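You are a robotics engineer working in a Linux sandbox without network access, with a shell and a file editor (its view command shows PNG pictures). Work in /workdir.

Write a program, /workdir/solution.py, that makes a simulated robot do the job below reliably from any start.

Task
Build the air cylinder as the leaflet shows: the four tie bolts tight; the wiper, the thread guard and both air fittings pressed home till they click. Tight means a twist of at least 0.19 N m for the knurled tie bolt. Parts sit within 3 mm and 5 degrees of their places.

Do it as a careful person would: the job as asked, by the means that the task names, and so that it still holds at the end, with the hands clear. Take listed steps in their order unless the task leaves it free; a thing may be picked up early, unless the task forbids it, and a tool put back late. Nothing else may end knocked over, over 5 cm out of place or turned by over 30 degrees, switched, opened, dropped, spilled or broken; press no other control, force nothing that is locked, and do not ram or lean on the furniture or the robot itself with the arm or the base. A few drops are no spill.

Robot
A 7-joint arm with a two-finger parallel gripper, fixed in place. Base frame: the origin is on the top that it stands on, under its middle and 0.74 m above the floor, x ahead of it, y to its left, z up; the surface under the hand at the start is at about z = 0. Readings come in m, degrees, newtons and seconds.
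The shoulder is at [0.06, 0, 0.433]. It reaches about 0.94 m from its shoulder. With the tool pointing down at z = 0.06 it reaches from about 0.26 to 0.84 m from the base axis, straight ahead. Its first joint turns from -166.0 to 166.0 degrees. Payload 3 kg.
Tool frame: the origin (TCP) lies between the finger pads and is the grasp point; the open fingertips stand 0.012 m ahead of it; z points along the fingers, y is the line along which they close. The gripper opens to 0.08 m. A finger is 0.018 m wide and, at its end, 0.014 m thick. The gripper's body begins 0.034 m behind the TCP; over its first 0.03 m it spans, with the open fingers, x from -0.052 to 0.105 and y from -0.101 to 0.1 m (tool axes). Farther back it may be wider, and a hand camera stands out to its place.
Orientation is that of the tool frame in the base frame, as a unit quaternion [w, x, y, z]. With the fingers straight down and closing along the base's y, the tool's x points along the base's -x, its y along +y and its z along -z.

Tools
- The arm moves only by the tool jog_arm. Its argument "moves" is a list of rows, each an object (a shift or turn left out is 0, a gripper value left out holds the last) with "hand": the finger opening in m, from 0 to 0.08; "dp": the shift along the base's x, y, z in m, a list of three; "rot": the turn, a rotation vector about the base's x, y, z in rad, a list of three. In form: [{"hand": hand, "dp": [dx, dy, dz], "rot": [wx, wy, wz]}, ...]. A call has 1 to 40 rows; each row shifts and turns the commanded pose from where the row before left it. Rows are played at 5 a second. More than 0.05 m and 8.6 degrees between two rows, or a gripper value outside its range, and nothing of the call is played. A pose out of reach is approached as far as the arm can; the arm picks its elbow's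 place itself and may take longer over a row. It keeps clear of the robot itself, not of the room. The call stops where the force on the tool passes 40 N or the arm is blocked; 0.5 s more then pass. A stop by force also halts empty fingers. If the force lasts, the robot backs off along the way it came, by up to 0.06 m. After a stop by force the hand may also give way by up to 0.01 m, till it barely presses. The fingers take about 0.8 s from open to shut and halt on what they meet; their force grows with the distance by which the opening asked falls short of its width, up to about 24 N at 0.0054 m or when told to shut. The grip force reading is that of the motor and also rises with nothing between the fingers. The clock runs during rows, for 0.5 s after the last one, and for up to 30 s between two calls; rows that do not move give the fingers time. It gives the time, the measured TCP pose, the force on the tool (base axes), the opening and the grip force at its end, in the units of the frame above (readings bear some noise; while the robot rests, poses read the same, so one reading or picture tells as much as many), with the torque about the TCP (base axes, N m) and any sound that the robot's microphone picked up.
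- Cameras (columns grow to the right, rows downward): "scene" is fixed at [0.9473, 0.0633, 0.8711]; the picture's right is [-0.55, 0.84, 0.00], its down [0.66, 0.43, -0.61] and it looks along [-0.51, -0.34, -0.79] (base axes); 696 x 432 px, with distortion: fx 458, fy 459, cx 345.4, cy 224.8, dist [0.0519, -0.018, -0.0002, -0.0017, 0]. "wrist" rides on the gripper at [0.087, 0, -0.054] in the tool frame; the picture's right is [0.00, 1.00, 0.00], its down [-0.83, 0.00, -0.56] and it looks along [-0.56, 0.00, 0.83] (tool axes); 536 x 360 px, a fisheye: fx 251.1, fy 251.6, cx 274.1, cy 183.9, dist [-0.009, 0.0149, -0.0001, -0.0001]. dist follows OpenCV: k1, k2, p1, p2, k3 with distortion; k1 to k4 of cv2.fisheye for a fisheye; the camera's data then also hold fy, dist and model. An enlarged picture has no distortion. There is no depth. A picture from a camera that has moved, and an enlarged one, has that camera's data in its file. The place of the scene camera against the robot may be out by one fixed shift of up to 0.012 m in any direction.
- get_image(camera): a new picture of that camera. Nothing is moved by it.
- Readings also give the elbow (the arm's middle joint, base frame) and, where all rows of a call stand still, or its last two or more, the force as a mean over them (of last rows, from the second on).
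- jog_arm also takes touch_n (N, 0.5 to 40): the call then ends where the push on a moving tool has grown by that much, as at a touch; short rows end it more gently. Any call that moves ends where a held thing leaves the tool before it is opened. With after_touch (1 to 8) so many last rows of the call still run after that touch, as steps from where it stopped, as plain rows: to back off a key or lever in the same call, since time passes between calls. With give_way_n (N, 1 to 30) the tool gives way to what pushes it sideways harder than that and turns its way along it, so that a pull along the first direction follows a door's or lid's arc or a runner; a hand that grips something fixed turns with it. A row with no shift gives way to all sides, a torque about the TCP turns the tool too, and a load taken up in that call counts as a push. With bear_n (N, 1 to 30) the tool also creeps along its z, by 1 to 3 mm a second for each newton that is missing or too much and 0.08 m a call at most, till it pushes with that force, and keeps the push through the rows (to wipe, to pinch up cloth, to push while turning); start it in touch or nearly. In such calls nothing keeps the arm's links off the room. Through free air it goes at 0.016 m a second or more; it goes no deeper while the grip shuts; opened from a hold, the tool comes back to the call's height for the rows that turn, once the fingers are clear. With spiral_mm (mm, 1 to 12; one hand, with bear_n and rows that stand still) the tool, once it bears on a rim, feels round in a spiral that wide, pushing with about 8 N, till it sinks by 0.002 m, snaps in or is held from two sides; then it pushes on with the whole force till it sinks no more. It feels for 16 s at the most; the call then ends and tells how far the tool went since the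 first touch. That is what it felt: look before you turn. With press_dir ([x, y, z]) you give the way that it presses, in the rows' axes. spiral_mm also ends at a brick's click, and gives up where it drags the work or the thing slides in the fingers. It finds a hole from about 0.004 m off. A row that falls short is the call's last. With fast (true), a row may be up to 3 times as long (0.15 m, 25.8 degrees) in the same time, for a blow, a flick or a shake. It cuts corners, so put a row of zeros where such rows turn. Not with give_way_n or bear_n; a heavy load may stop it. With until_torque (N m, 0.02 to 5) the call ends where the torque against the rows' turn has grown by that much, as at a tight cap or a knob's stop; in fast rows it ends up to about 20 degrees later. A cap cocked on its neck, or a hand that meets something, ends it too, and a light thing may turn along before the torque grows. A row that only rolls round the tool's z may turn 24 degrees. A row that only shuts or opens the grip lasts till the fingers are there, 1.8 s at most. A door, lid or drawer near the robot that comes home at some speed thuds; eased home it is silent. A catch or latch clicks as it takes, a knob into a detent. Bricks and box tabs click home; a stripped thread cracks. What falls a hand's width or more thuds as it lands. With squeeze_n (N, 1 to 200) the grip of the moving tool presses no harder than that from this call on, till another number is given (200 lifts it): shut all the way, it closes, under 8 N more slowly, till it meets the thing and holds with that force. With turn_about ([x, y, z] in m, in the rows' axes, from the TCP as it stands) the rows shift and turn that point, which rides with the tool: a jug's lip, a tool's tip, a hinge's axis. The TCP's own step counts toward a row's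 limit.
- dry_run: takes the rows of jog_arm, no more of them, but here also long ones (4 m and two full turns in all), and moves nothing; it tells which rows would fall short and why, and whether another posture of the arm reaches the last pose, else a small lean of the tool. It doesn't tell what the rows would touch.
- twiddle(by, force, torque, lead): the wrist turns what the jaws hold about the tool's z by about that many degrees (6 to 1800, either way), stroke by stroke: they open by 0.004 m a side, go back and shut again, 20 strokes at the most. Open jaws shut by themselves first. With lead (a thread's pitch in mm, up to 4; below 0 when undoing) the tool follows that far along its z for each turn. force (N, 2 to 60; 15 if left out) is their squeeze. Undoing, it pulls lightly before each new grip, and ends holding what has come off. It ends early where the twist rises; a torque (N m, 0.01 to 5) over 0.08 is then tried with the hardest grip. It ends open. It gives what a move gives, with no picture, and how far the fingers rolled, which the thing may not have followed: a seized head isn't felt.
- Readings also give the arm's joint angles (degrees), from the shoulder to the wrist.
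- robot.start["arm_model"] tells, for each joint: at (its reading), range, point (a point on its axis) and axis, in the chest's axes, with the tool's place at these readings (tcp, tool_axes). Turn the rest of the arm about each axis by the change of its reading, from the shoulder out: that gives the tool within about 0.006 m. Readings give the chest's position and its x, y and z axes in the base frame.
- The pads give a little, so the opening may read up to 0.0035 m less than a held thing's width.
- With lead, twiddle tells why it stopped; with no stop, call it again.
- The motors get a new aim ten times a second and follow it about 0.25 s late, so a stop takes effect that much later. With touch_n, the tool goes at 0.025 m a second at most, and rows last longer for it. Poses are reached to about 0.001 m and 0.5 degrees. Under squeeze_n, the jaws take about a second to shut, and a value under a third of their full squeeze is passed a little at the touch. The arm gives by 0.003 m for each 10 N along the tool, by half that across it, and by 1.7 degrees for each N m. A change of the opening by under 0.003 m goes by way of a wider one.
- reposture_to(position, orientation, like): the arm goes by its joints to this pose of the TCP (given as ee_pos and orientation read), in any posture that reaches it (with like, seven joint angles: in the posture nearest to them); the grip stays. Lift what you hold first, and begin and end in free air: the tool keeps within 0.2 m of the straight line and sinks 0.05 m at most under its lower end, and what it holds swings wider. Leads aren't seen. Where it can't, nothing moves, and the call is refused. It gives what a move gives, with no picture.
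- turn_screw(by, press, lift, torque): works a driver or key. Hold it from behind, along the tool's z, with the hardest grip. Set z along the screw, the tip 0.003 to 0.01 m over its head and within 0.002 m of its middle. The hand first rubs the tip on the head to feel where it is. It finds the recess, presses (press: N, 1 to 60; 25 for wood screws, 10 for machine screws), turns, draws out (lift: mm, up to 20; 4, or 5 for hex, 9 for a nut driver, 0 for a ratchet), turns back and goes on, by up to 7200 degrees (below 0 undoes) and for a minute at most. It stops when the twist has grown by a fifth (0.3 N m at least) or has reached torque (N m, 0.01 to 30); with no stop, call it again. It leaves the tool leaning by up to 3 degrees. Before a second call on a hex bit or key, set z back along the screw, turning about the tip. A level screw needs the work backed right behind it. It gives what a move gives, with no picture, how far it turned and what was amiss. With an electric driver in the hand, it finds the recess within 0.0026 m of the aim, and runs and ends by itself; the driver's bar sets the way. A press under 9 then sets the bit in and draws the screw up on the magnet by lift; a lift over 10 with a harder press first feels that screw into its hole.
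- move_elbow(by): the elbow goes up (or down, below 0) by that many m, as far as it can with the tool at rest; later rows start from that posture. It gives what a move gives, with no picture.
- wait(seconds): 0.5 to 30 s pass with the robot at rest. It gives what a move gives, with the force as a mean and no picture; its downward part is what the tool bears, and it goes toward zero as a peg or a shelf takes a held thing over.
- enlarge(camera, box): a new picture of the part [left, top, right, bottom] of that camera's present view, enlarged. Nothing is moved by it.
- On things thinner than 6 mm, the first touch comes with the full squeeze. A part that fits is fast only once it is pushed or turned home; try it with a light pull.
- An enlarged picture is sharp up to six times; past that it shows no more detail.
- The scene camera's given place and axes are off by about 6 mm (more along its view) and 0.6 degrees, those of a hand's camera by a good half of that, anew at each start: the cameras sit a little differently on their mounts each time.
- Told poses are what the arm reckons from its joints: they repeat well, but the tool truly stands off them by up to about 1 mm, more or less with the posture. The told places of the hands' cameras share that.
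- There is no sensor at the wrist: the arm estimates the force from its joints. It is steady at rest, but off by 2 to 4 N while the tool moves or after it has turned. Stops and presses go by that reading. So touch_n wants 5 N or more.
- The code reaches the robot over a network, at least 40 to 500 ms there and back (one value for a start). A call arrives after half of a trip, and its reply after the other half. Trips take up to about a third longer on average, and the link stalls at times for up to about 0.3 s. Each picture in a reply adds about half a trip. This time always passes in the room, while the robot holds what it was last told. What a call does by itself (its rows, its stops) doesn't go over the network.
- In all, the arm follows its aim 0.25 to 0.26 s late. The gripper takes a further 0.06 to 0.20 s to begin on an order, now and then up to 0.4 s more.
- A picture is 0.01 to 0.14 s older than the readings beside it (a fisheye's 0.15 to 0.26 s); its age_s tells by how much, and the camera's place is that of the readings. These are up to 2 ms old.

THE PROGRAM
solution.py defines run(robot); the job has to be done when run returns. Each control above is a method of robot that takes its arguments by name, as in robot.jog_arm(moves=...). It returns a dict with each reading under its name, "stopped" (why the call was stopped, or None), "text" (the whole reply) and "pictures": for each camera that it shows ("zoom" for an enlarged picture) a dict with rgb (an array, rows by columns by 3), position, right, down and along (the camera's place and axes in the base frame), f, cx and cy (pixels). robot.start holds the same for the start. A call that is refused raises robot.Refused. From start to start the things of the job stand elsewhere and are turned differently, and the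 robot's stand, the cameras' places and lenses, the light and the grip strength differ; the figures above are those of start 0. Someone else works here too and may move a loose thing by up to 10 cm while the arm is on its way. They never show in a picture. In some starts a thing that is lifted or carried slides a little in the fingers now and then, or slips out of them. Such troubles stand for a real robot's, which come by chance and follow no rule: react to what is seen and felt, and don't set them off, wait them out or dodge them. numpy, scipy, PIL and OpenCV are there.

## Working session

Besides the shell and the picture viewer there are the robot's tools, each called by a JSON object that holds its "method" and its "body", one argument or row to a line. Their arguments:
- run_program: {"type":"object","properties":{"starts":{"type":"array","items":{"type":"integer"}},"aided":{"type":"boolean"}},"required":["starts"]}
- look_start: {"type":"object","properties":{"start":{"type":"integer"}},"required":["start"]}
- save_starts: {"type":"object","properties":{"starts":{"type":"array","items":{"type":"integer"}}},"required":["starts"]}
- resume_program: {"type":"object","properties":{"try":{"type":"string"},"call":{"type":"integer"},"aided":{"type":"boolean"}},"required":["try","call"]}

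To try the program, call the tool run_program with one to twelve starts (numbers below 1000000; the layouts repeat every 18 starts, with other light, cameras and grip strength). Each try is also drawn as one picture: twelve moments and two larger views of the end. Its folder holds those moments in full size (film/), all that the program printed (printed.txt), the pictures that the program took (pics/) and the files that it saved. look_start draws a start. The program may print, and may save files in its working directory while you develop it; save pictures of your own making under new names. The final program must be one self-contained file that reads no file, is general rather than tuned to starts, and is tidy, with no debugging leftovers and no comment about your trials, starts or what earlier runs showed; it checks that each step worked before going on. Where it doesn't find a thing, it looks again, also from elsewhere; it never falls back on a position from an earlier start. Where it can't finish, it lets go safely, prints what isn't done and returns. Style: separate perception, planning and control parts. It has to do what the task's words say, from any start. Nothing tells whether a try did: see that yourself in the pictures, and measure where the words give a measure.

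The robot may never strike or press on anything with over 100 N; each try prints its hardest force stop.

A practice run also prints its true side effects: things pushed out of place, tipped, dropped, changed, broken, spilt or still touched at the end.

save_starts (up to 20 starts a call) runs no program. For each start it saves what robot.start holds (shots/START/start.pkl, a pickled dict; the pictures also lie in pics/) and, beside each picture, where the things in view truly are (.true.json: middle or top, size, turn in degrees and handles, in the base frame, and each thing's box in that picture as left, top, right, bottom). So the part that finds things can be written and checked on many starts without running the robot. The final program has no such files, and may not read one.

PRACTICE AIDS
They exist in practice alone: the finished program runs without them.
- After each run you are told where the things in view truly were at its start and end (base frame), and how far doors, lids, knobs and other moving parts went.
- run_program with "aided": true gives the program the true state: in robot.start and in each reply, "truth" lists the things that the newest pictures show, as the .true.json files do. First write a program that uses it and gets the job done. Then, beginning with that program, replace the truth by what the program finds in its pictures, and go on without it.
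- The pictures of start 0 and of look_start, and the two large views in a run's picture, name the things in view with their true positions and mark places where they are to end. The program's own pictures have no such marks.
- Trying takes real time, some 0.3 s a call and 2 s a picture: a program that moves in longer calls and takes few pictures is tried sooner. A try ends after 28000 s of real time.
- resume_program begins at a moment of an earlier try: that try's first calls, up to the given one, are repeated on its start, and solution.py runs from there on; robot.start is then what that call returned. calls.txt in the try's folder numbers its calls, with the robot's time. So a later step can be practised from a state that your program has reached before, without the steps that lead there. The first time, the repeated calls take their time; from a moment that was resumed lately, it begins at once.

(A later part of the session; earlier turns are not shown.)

```bash
cd /workdir; wc -l src/*.py; cat src/m_job.py
```

```text
  107 src/a_head.py
  177 src/b_shapes.py
  111 src/c_parts.py
  157 src/d_view.py
  134 src/e_search.py
  202 src/f_bench.py
  105 src/g_kin.py
  170 src/h_plan.py
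  105 src/i_grasp.py
  122 src/k_arm.py
  231 src/l_handler.py
  264 src/m_job.py
 1885 total
# ======================================================================================
# The job
# ======================================================================================

class Job(Handler):
    """The steps of the leaflet, each checked and, where it went wrong, tried again."""

    ATTEMPTS = 12
    NUDGES = np.array([(0, 0, 0), (0, 0, 0), (1.2, 0, 0), (-1.2, 0, 0), (0, 1.2, 0), (0, -1.2, 0)]) * MM
    TIGHT, TORQUE = 0.19, 0.25

    def __init__(self, robot):
        super().__init__(robot)
        self.tightened = False

    def seat_of(self, step, mate=None):
        mate = self.bench.thing(step.mate).pose if mate is None else mate
        return mate @ frame(turn("z", step.yaw), np.array(step.seat) * MM)

    def hover_of(self, step):
        """The height over its seat from which a part is lowered."""
        rod = self.bench.thing(ROD)
        if not rod.loose and step.seat[:2] == (0, 0):
            return rod.pose[2, 3] + ROD.shape.height + 0.014 - self.seat_of(step)[2, 3]
        return (step.gates[0] + step.headroom) * MM

    def hovers(self, step, thing, hold):
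        """Stances from which a part that is held like that can be lowered into its place."""
        space = Space(self.arm.kinematics, self.bench.bodies(thing), step.width * MM + 0.006)
        lowest = (step.release + step.slack / 2) * MM
        for stance in placings(space, step.kind, raised(self.seat_of(step), lowest), hold, self.arm.joints):
            hover = space.beside(stance, (self.hover_of(step) - lowest) * UP)
            if hover and space.hand_gap(hover.pose) > min(space.hand_gap(stance.pose) - 0.5 * MM, 0):
                yield hover

    def sight_seat(self, step):
        """The seat as it appears from the arm's present posture."""
        mate = self.bench.thing(step.mate)
        view = self.look(mate.middle, mate.kind.shape.reach)
        freedom = freedom_of((0.001, 0.001, 0.0005), (0, 0, 0.5 if mate.kind.symmetry else 0))
        fit = refine([view], mate.kind.shape, mate.pose, freedom, self.bench.bodies(mate), windows=(4, 3, 2, 1.5, 1))
        dbg('mate', fit.support, fit.share, (fit.pose - mate.pose)[:3, 3] / MM, wrap(heading(fit.pose) - heading(mate.pose)))
        return self.seat_of(step, fit.pose if fit.support > FAIR_FIT else None)

    def pick_ups(self, step, thing, *without):
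        """Stances just before a grasp of the part; first those with which it is best taken and put in."""
        space, emptied = self.space(*without), self.space(thing, *without)
        strains = {}

        def hold_of(grasp):
            return step.kind.handier(inverse(grasp.pose) @ thing.pose)

        def whole_strain(grasp):
            key = round(pitch_of(hold_of(grasp))), round(tool_yaw(grasp.pose)) * bool(step.kind.symmetry)
            if key not in strains:
                strains[key] = next((hover.strain for hover in self.hovers(step, thing, hold_of(grasp))), 5 * CONTORTED)
            return grasp.strain + effort(self.arm.joints, grasp.joints) / 2 + strains[key]

        for grasp in sorted(grasps(emptied, step, thing.pose, self.arm.joints), key=whole_strain):
            laden = Space(self.arm.kinematics, self.bench.bodies(thing, *without), step.width * MM, (step.kind.shape, hold_of(grasp)))
            before, after = standoff(space, emptied, thing, grasp), laden.beside(grasp, lift_for(step.kind) * UP)
            if before and after and space.way_up(before, self.bench.floor()) and laden.way_up(after, self.bench.floor(thing)):
                yield before

    def fetch(self, step, thing):
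        """Picks the part up or, if another one stands in the way, that one."""
        if not thing.support:
            self.seek(thing)
        self.ready_hand(step)
        way = self.set_out(self.space(), self.pick_ups(step, thing))
        if way:
            return self.grip(step, thing, self.approach(step, thing, way))
        others = [other for other in self.bench.parts if other.loose and other.support and other is not thing]
        for other in sorted(others, key=lambda other: norm(other.middle - thing.middle) + other.kind.sunk):
            if any(self.pick_ups(step, thing, other)):
                return self.fetch(STEPS[self.bench.parts.index(other)], other)
        thing.support = 0.0
        raise Setback("it is out of the hand's reach")

    def insert(self, step, thing):
        """Lowers the held part into its place; where it catches, lifts it and aims anew."""
        arm, hover = self.arm, self.hover_of(step)
        for nudge in self.NUDGES:
            self.measure_hold()
            seat = self.sight_seat(step)
            if not thing.kind.symmetry:
                seat = frame(aligning(thing.pose[:3, 2], UP) @ thing.pose[:3, :3], seat[:3, 3])
            goal = shifted(seat @ inverse(self.hold), turn("z", tool_yaw(arm.aim)) @ nudge)
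            arm.move(raised(goal, hover - 0.004), 0.05)
            if self.sink(step, goal):
                return
            dbg('CAUGHT')
            arm.move(raised(goal, hover), 0.04)
        raise Hindered("it did not go in")

    def sink(self, step, goal):
        """Lowers the hand toward goal. Tells whether the part got deep enough and, if it should, clicked."""
        arm, clicks, bottom = self.arm, self.arm.clicks, (step.release or -4) * MM

        def is_deep():
            dbg('down', (arm.pose - goal)[:3, 3] / MM)
            return (arm.pose - goal)[2, 3] < (step.gates[-1] - 3 if step.clicks else step.release + step.slack) * MM

        for _ in range(len(step.gates) + 1):
            arm.lower(raised(goal, bottom), np.array([*step.gates, step.release]) * MM - bottom)
            if is_deep() or arm.press(0.008, 13):
                break
        if not is_deep():
            return False
        for force in (12, 20, 30) if step.clicks else ():
            arm.press(0.012, force)
            dbg('pressed', force, (arm.pose - goal)[:3, 3] / MM, arm.clicks - clicks)
            if arm.clicks > clicks:
                break
        return arm.clicks > clicks or not step.clicks

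    def inspect(self, step, thing, proud=0.0, reach=0.005):
        """Looks for a part on the axis of its seat, within reach of standing that proud.
        Returns how far it does stand proud, or None if it is not seen there."""
        seat, shape, others = self.seat_of(step), thing.kind.shape, self.bench.bodies(thing)
        expected, top = raised(seat, proud), min(shape.height, 0.05)
        view = self.look(apply(expected, (*shape.middle[:2], shape.height - top / 2)), np.hypot(shape.radius, top / 2) + reach + 0.003)
        freedom = freedom_of((0.0002, 0.0002, 0.003), (0, 0, 1 if thing.kind.symmetry else 0))
        guess = slide(view, shape, expected, reach, np.array([UP, view.tool[:3, 1] * MM / reach]), others)
        fit = refine([view], shape, guess.pose, freedom, others, prior=expected)
        dbg('seated', fit.support, fit.share, (fit.pose - seat)[:3, 3] / MM, fit.pose[2, 3] / MM, wrap(heading(fit.pose) - heading(seat)))
        if fit.support < (0.3 if thing.kind is BOLT else 0.4):
            return None
        thing.pose, thing.support = fit.pose, fit.support
        return (fit.pose - seat)[2, 3]

    def is_seated(self, step, thing):
        """Looks from where the hand is and, in doubt, from two more sides."""
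        proud = self.inspect(step, thing)
        for yaws in (range(0, 180, 30), range(180, 360, 30)):
            if (proud is None or proud > 2.5 * MM) and self.visit(apply(self.seat_of(step), thing.kind.shape.middle), 0.2, yaws=yaws):
                proud = self.inspect(step, thing, 0.008, 0.012)
        return proud is not None and proud <= 2.5 * MM

    def tamp(self, step):
        """Pats a part that was dropped into the base's pocket with the fingertips, so that it falls flat."""
        arm, spot = self.arm, apply(self.bench.base.pose, (0, 0, BASE.shape.height + PAD[:, 2].max()))
        self.withdraw()
        arm.open_hand(2 * (step.kind.face[0] - 7) * MM)
        yaw, space = tool_yaw(arm.aim), self.space(self.bench.thing(step.kind))
        for aside in (90, 0):
            poses = [(tool_pose(spot + 0.025 * UP, yaw + aside + half_turn), 0) for half_turn in (0, 180)]
            if self.go_to(space, best_stances(space, poses, arm.joints)):
                arm.lower(raised(arm.aim, -0.026), [0.001, 0.006])

    def fit_part(self, step, thing):
        """One attempt to bring a part into its place."""
        if not self.held:
            self.fetch(step, thing)
        if self.held is not thing:
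            self.set_down()
            raise Setback("another part had to be put out of the way")
        if len(self.spoilt) % 3 == 2 or not self.go_to(self.space(), self.hovers(step, thing, self.hold)):
            self.set_down()
            raise Hindered("it needs a new grip")
        clicks = self.arm.clicks
        try:
            self.insert(step, thing)
            self.let_go()
        except Slipped:
            self.lose()
            self.arm.open_hand(0.02)
        if not self.is_seated(step, thing):
            if step.kind not in (STOP, SEAL):
                raise Setback("it does not sit in its place")
            self.tamp(step)
            if not self.is_seated(step, thing):
                raise Setback("it does not lie flat in its place")
        if step.clicks and self.arm.clicks == clicks:
            raise Setback("it has not clicked")
        thing.pose, thing.loose = at_height(thing.pose, self.seat_of(step)[2, 3]), False

    def turn_bolt(self, step, bolt, upto):
        """Turns a bolt on till it has run upto mm down its thread, or till it is tight.
        Returns the twist at which it stopped, or 0."""
        arm, twist = self.arm, 0.0
        self.ready_hand(step)
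        space, without = self.space(), self.space(bolt)
        stances = grasps(without, step, bolt.pose, arm.joints, pitches=[0])
        if not self.go_to(space, filter(None, (standoff(space, without, bolt, stance) for stance in stances))):
            raise Setback("a bolt is out of the hand's reach")
        seat = self.sight_seat(step)
        left = (upto - bolt.run) / BOLT_PITCH * 360
        while not twist and left > 10:
            arm.move(grasp_pose(step, raised(seat, -BOLT_SINK * bolt.run * MM), tool_yaw(arm.aim), 0), touch_n=8)
            rolled, twist = arm.screw(min(left, 1800), self.TORQUE)
            left, bolt.run = left - max(rolled, 30), min(bolt.run + rolled / 360 * BOLT_PITCH, BOLT_TRAVEL)
            bolt.pose = raised(seat, -BOLT_SINK * bolt.run * MM)
            dbg('turned', rolled, bolt.run, twist)
        return twist

    def tighten(self):
        """Brings two opposite bolts down together, so that the head stays level, then the other two;
        and since each bolt eases its neighbours, goes round once more."""
        bolts = [(step, thing) for step, thing in zip(STEPS, self.bench.parts) if step.kind is BOLT]
        for (step, bolt), short in zip(bolts, (0.3, 0.1)):
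            self.persist("running a tie bolt down", self.turn_bolt, step, bolt, BOLT_TRAVEL - short)
        for step, bolt in bolts + bolts:
            self.persist("tightening a tie bolt", self.tighten_bolt, step, bolt)
        self.tightened = True

    def tighten_bolt(self, step, bolt):
        if self.turn_bolt(step, bolt, BOLT_TRAVEL + 0.3) < self.TIGHT:
            raise Setback("it is not tight yet")

    def prepare(self):
        self.find_base()
        self.calibrate()
        self.find_leaflet()
        for view in self.overviews():
            self.bench.notice(view, 0.8)

    def persist(self, name, action, *arguments):
        """Repeats an action till it goes through without a setback."""
        self.spoilt = []
        for attempt in range(1, self.ATTEMPTS + 1):
            try:
                return action(*arguments)
            except Setback as setback:
                dbg('SETBACK', setback)
                print(f"{name}: {setback}")
                if isinstance(setback, Hindered):
                    self.spoilt.append(self.target)
                if self.held and not self.arm.gripping:
                    self.lose()
                self.bench.settle()
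                if attempt == self.ATTEMPTS:
                    raise

    def do(self, index):
        step, thing = STEPS[index], self.bench.parts[index]
        if step.kind is BUSH:
            self.tighten()
            dbg('=====', 'bush proper')
        self.persist(thing.kind.name, self.fit_part, step, thing)

    def stand_clear(self):
        """Puts down whatever is still held, and takes the hand away."""
        if self.held:
            self.set_down()
        self.withdraw()

    def run(self):
        done = 0
        try:
            self.persist("looking round", self.prepare)
            while done < len(STEPS):
                self.do(done)
                done += 1
            print("The cylinder is built.")
        except Setback:
            left = [step.kind.name for step in STEPS[done:]]
            print("Not fitted:", ", ".join(left) + ("; the tie bolts are not all tight." if not self.tightened else "."))
        with contextlib.suppress(Setback):
            self.persist("standing clear", self.stand_clear)


def run(robot):
    Job(robot).run()
```

```bash
cd /workdir; cat src/k_arm.py; cat src/l_handler.py
```

```text
# ======================================================================================
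# Control
# ======================================================================================

class Setback(Exception):
    """A step did not go as planned."""


class Hindered(Setback):
    """The arm could not go where it was sent."""


class Slipped(Setback):
    """The held part has left the hand."""


class Arm:
    """The arm's moves and its last readings. Its joints stick a little, so moves are reckoned
    from the commanded pose (aim) and not from the measured one."""

    STILL = {"rot": [0.0, 0.0, 0.0]}

    def __init__(self, robot):
        self.robot, self.kinematics = robot, Kinematics(robot.start)
        self.gripping, self.clicks = False, 0
        self.note(robot.start)

    def note(self, reply, aim=None, at_rest=False):
        """Takes in a reply. Returns why the call was stopped, or None."""
        self.reply, self.at_rest = reply, at_rest
        self.pose, self.joints, self.opening = tool_of(reply), np.array(reply["joint angles"]), reply["opening"]
        self.aim = self.pose if aim is None or reply["stopped"] else aim
        self.clicks += len(re.findall(r"^heard.*(?:click|snap)", reply["text"], re.MULTILINE))
        if self.gripping and self.opening < 0.004:
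            self.gripping = False
            raise Slipped("it slipped out of the fingers")
        return reply["stopped"]

    @property
    def stance(self):
        return Stance(self.aim, self.joints)

    def rest(self):
        if not self.at_rest:
            self.note(self.robot.wait(seconds=0.5), self.aim, True)

    def path(self, poses, hand=None, **options):
        """Goes through the poses, five a second. Returns why it was stopped, or None."""
        poses = [self.aim, *poses]
        rows = [{"dp": (b - a)[:3, 3].tolist(), "rot": to_rotvec(b[:3, :3] @ a[:3, :3].T).tolist()} for a, b in zip(poses, poses[1:])]
        if hand is not None:
            rows[0]["hand"] = float(hand)
        stopped = self.note(self.robot.jog_arm(moves=[*rows, self.STILL], **options), poses[-1], True)
        if stopped and "on the row's line" in stopped:
            way = unit(poses[-1][:3, 3] - poses[0][:3, 3])
            self.aim = shifted(poses[-1], way * (way @ (self.pose - poses[-1])[:3, 3]))
        return stopped

    def line(self, goal, speed=0.2, **options):
        """Moves straight to goal. Returns why it was stopped, or None."""
        change = np.r_[(goal - self.aim)[:3, 3], to_rotvec(goal[:3, :3] @ self.aim[:3, :3].T)]
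        count = int(np.clip(np.ceil(max(norm(change[:3]) / (0.2 * speed), norm(change[3:]) / 0.1)), 1, 39))
        return self.path([nudged(self.aim, change * row / count) for row in range(1, count + 1)], **options)

    def move(self, goal, speed=0.2, **options):
        """Moves straight to goal through free air."""
        self.expect(goal, self.line(goal, min(speed, 0.12) if self.gripping else speed, **options))

    def swing(self, stance):
        """Goes by the joints; a swing that is refused as too wide is made in halves."""
        orientation = np.roll(Rotation.from_matrix(stance.pose[:3, :3]).as_quat(), 1)
        try:
            reply = self.robot.reposture_to(
                position=stance.pose[:3, 3].tolist(), orientation=orientation.tolist(), like=stance.joints.tolist())
        except self.robot.Refused as refusal:
            if np.abs(stance.joints - self.joints).max() < 20:
                raise Hindered(f"the arm found no way ({refusal})") from None
            self.swing_to((self.joints + stance.joints) / 2)
            self.swing(stance)
        else:
            self.expect(stance.pose, self.note(reply, stance.pose))

    def swing_to(self, joints):
        self.swing(Stance(self.kinematics.forward(joints)[0], joints))

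    def expect(self, pose, stopped):
        if stopped or norm(pose[:3, 3] - self.pose[:3, 3]) > 0.012:
            self.aim = self.pose
            raise Hindered(f"the arm fell short ({stopped or 'out of reach'})")

    def lower(self, goal, rims):
        """Sinks to goal till it touches, slowly where it passes rims (heights over goal)."""
        height, heights = self.aim[2, 3] - goal[2, 3], []
        while height > 0 or not heights:
            free = min((height - rim - 0.003 for rim in rims if height > rim - 0.0025), default=1.0)
            height = max(height - np.clip(free, 0.0015, 0.045), 0.0)
            heights.append(height)
        return self.path([raised(goal, height) for height in heights], touch_n=7)

    def press(self, depth, force):
        """Pushes straight down, slowly, by depth or till the push has grown by force."""
        return self.line(raised(self.aim, -depth), 0.005, touch_n=force)

    def open_hand(self, opening):
        self.gripping = False
        self.note(self.robot.jog_arm(moves=[{"hand": float(opening)}, self.STILL]), self.aim, True)

    def shut_hand(self):
        self.open_hand(0.0)
        self.gripping = self.opening >= 0.004

    def screw(self, angle, torque):
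        """Turns the bolt between the fingers by angle at most. Returns how far the fingers turned,
        and the twist (N m) at which they stopped, or 0 if the bolt still runs freely."""
        self.gripping = False
        stopped = self.note(self.robot.twiddle(by=float(angle), torque=torque, lead=BOLT_PITCH)) or ""
        slip = re.search(r"at about ([\d.]+) N m", stopped)
        if stopped and not slip and "twist" not in stopped:
            raise Setback(f"the bolt could not be turned ({stopped})")
        return self.reply.get("fingers rolled", 0.0), float(slip[1]) if slip else torque * bool(stopped)


def favouring(items, test):
    """First the items that pass the test, then the others."""
    others = []
    for item in items:
        if test(item):
            yield item
        else:
            others.append(item)
    yield from others


def has_moved(before, after):
    return after is not None and (before is None or norm(after[:3, 3] - before[:3, 3]) > 0.012)


class Handler:
    """Travelling, looking, gripping and letting go."""

    CLEAR_HEIGHT = 0.205

    def __init__(self, robot):
        self.arm, self.camera, self.bench = Arm(robot), Camera(robot), Bench()
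        self.held, self.hold = None, None
        self.target, self.spoilt = self.arm.pose, []

    def space(self, *without):
        load = (self.held.kind.shape, self.hold) if self.held else None
        return Space(self.arm.kinematics, self.bench.bodies(self.held, *without), self.arm.opening, load)

    def is_unspoilt(self, stance):
        """Whether the stance differs from all those with which something has gone wrong."""
        return all(norm((stance.pose - pose)[:3, 3]) > 0.04 or angle_between(stance.pose, pose) > 22 for pose in self.spoilt)

    def set_out(self, space, stances, floor=None):
        """Goes to the top of the way down to the first stance that has a route; returns that way."""
        goals, again = itertools.tee(itertools.islice(favouring(stances, self.is_unspoilt), 12))
        route = (space.route(self.arm.stance, goals, floor or self.bench.floor(self.held), Space.FREE_AIR)
                 or space.route(self.arm.stance, again, 0.04, 0.006))
        if route is None:
            return None
        up, vias, down = route
        self.follow(up)
        self.target = down[-1].pose
        for joints in vias:
            self.arm.swing_to(joints)
        self.arm.swing(down[0])
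        return down

    def follow(self, way):
        for stance in (way or ())[1:]:
            self.arm.move(stance.pose)
        return bool(way)

    def go_to(self, space, stances, floor=None):
        return self.follow(self.set_out(space, stances, floor))

    def withdraw(self):
        """Lifts the hand above all parts."""
        if not self.follow(self.space().way_up(self.arm.stance, self.CLEAR_HEIGHT)):
            self.arm.line(self.arm.aim @ frame(None, (0, 0, -0.04)), touch_n=10)

    def ready_hand(self, step):
        if abs(self.arm.opening - opening_for(step)) > 2 * MM:
            self.withdraw()
            self.arm.open_hand(opening_for(step))

    def look(self, point, radius):
        self.arm.rest()
        view = self.camera.take(self.arm.pose, self.arm.opening, point, radius)
        if self.held:
            self.held.pose = view.tool @ self.hold
        return view

    def visit(self, point, distance, floor=None, **options):
        space, floor = self.space(), floor or self.bench.floor()
        return self.go_to(space, space.viewpoints(self.camera.mount, point, distance, floor, self.arm.joints, **options), floor)

    def find_base(self):
        """Looks down from where the hand is, and then round about."""
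        above = at_height(self.arm.pose, 0.42)
        self.arm.line(above)
        bearing = self.arm.kinematics.bearing(above[:3, 3])
        for yaw, pitch in ((0, -15), (0, 10), (90, 10), (180, 10), (-90, 10)):
            stance = self.space().stance(tool_pose(above[:3, 3], bearing + yaw, pitch))
            if stance:
                self.arm.swing(stance)
                if self.bench.find_base(self.look(apply(stance.pose, (-0.07, 0, 0.4)), 0.32)):
                    return
        raise Setback("the base was not found")

    def calibrate(self):
        """Learns the camera's mount and the base's pose from views of the base from all sides."""
        base, sightings = self.bench.base, []
        bearing = self.arm.kinematics.bearing(base.middle)
        for yaw, distance in ((-90, 0.24), (0, 0.24), (90, 0.24), (180, 0.24), (135, 0.34), (-45, 0.34),
                              (45, 0.28), (150, 0.28), (-70, 0.28)):
            if self.visit(base.middle, distance, yaws=[bearing + yaw]):
                view = self.look(base.middle, 0.085)
                guesses = [slide(view, BASE.shape, raised(base.pose, z * MM), 0.018) for z in (-6, -2, 2, 6)]
                fit = fit_base(view, max(guesses, key=lambda guess: guess.support).pose)
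                if fit.support > 0.5:
                    sightings.append((view, fit.pose))
            if len(sightings) == 6:
                break
        if len(sightings) < 3:
            raise Setback("the base was not seen clearly enough to calibrate the camera")
        pose, spread = self.camera.calibrate(sightings)
        dbg('calibrated', len(sightings), spread / MM, pose[:3, 3] / MM, heading(pose))
        self.bench.set_base(pose)
        if spread > MM:
            raise Setback("the views of the base disagree")

    def find_leaflet(self):
        for yaw in (180, 160, 200):
            middle = self.bench.leaflet.middle
            if self.visit(middle, 0.42, 0.28, yaws=[heading(self.bench.base.pose) + yaw]):
                if self.bench.find_leaflet(self.look(middle, 0.35)):
                    return

    def overviews(self):
        """Yields wide views that cover the bench between them."""
        kinematics = self.arm.kinematics
        for x, y in ((-0.09, 0), (-0.09, 0.32), (0.16, 0.32), (0.16, 0), (0.16, -0.32), (-0.09, -0.32)):
            point = apply(self.bench.base.pose, (x, y, 0))
            point += max(0.27 - kinematics.distance(point), 0) * turn("z", kinematics.bearing(point))[:, 0]
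            if self.visit(point, 0.5, 0.25):
                yield self.look(point, 0.26)

    def views_round(self, point, distance, radius):
        """Yields views of a point from two sides."""
        yaws = np.arange(0, 360, 30)
        for _ in range(2):
            if self.visit(point, distance, yaws=yaws):
                yaws = tool_yaw(self.arm.aim) + np.arange(90, 271, 30)
                yield self.look(point, radius)

    def seek(self, thing):
        """Looks for a thing round where it last was, and then all over the bench."""
        nearby = self.views_round(thing.middle * (1, 1, 0), 0.36, 0.17) if thing.pose is not None else ()
        for view in itertools.chain(nearby, self.overviews()):
            self.bench.notice(view)
            for fit in self.bench.search_astray(view, thing)[:1] if thing.astray else ():
                self.pinpoint(thing, apply(fit.pose, thing.kind.shape.middle))
            if thing.support:
                return
        thing.astray = True
        raise Setback("it was not found")

    def pinpoint(self, thing, point):
        """Makes out from close by whether a thing that is astray lies near the point, and how."""
        shape, others = thing.kind.shape, self.bench.bodies(thing)
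        views = list(self.views_round(point, 0.24, shape.reach + 0.03))
        fits = [triangulate(pair, shape, fit.pose, others) for pair in itertools.permutations(views, 2)
                for fit in self.bench.search_astray(pair[0], thing)[:3]]
        best = max(fits, key=lambda fit: fit.evidence, default=Fit(None))
        dbg('pinpoint', point / MM, [(round(tilt(fit.pose)), round(float(fit.support), 2), round(fit.evidence)) for fit in fits])
        if best.support > FAIR_FIT:
            thing.pose, thing.support = best.pose, best.support

    def approach(self, step, thing, way):
        """Looks whether anything has been moved, and then follows the way down to close before
        the thing. Returns the pose at which to grip."""
        before = [part.pose for part in self.bench.parts]
        self.bench.notice(self.look(thing.middle, 0.2))
        if not thing.support or any(has_moved(pose, part.pose) for pose, part in zip(before, self.bench.parts)):
            raise Setback("something has been moved")
        self.follow(way)
        fit = self.bench.fit(self.look(thing.middle, thing.kind.shape.reach + 0.008), thing, thing.pose, 0.005)
        dbg('close look', fit.support, (fit.pose - thing.pose)[:3, 3] / MM, tilt(fit.pose), 'pitch', tool_pitch(self.arm.aim))
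        if fit.support < 0.4:
            thing.support = 0.0
            self.spoilt.append(self.target)
            raise Setback("it is not where it was seen")
        aim = self.arm.aim
        planned, grasp = (grasp_pose(step, pose, tool_yaw(aim), tool_pitch(aim)) for pose in (thing.pose, fit.pose))
        thing.pose = fit.pose
        self.arm.move(shifted(grasp, 0.8 * (aim - planned)[:3, 3]))
        return grasp

    def grip(self, step, thing, grasp):
        """Grips the thing and lifts it free."""
        arm = self.arm
        thing.support = 0.0
        arm.move(grasp, touch_n=8)
        arm.shut_hand()
        if not -4.5 < arm.opening / MM - step.width < 1.5:
            arm.open_hand(opening_for(step))
            raise Setback("the fingers did not close on it")
        hold = inverse(arm.pose) @ thing.pose
        hold[1, 3] -= apply(hold, (0, 0, np.mean(step.grip) * MM))[1]
        self.held, self.hold = thing, thing.kind.handier(hold)
        arm.move(raised(arm.aim, lift_for(thing.kind)), 0.06)
        if thing.astray:
            self.withdraw()
            self.measure_hold(swivel=96)

    def measure_hold(self, swivel=18):
        """Looks how the part sits between the fingers."""
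        shape = self.held.kind.shape
        view = self.look(apply(self.arm.pose @ self.hold, shape.middle), shape.reach * (1 + swivel / 180))
        fit = fit_held(view, shape, self.hold, self.bench.bodies(self.held), swivel)
        pose = fit_thread(view, fit.pose) if self.held.kind is BOLT else fit.pose
        dbg('hold', fit.support, *([(inverse(view.tool) @ pose - self.hold)[:3, 3] / MM, pitch_of(inverse(view.tool) @ pose)] if pose is not None else ['NO THREAD']))
        if fit.support > 0.4 and pose is not None:
            self.hold, self.held.pose = inverse(view.tool) @ pose, pose

    def let_go(self):
        self.arm.open_hand(min(self.arm.opening + 0.007, 0.08))
        self.lose()

    def lose(self):
        """Notes that the part has left the hand, and has yet to be seen again."""
        self.held.pose, self.held.support, self.held.astray = self.arm.pose @ self.hold, 0.0, True
        self.held = None

    def set_down(self):
        """Puts the held part down on a free patch of the table."""
        space = self.space()
        spot = free_spot(space, self.bench.base.pose, self.arm.pose[:3, 3])
        stances = set_downs(space, self.held.kind, self.hold, spot, self.arm.joints)
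        if not self.go_to(space, filter(None, (space.beside(low, 0.015 * UP) for low in stances))):
            raise Setback("there is no way to put it down")
        self.arm.lower(raised(self.arm.aim, -0.018), [0.003])
        dbg('set down', spot / MM, tilt(self.arm.pose @ self.hold))
        thing = self.held
        self.let_go()
        if tilt(thing.pose) < 5 and not thing.kind.level:
            thing.pose = frame(turn("z", heading(thing.pose)), thing.pose[:3, 3] * (1, 1, 0))
            thing.support, thing.astray = FAIR_FIT, False
```

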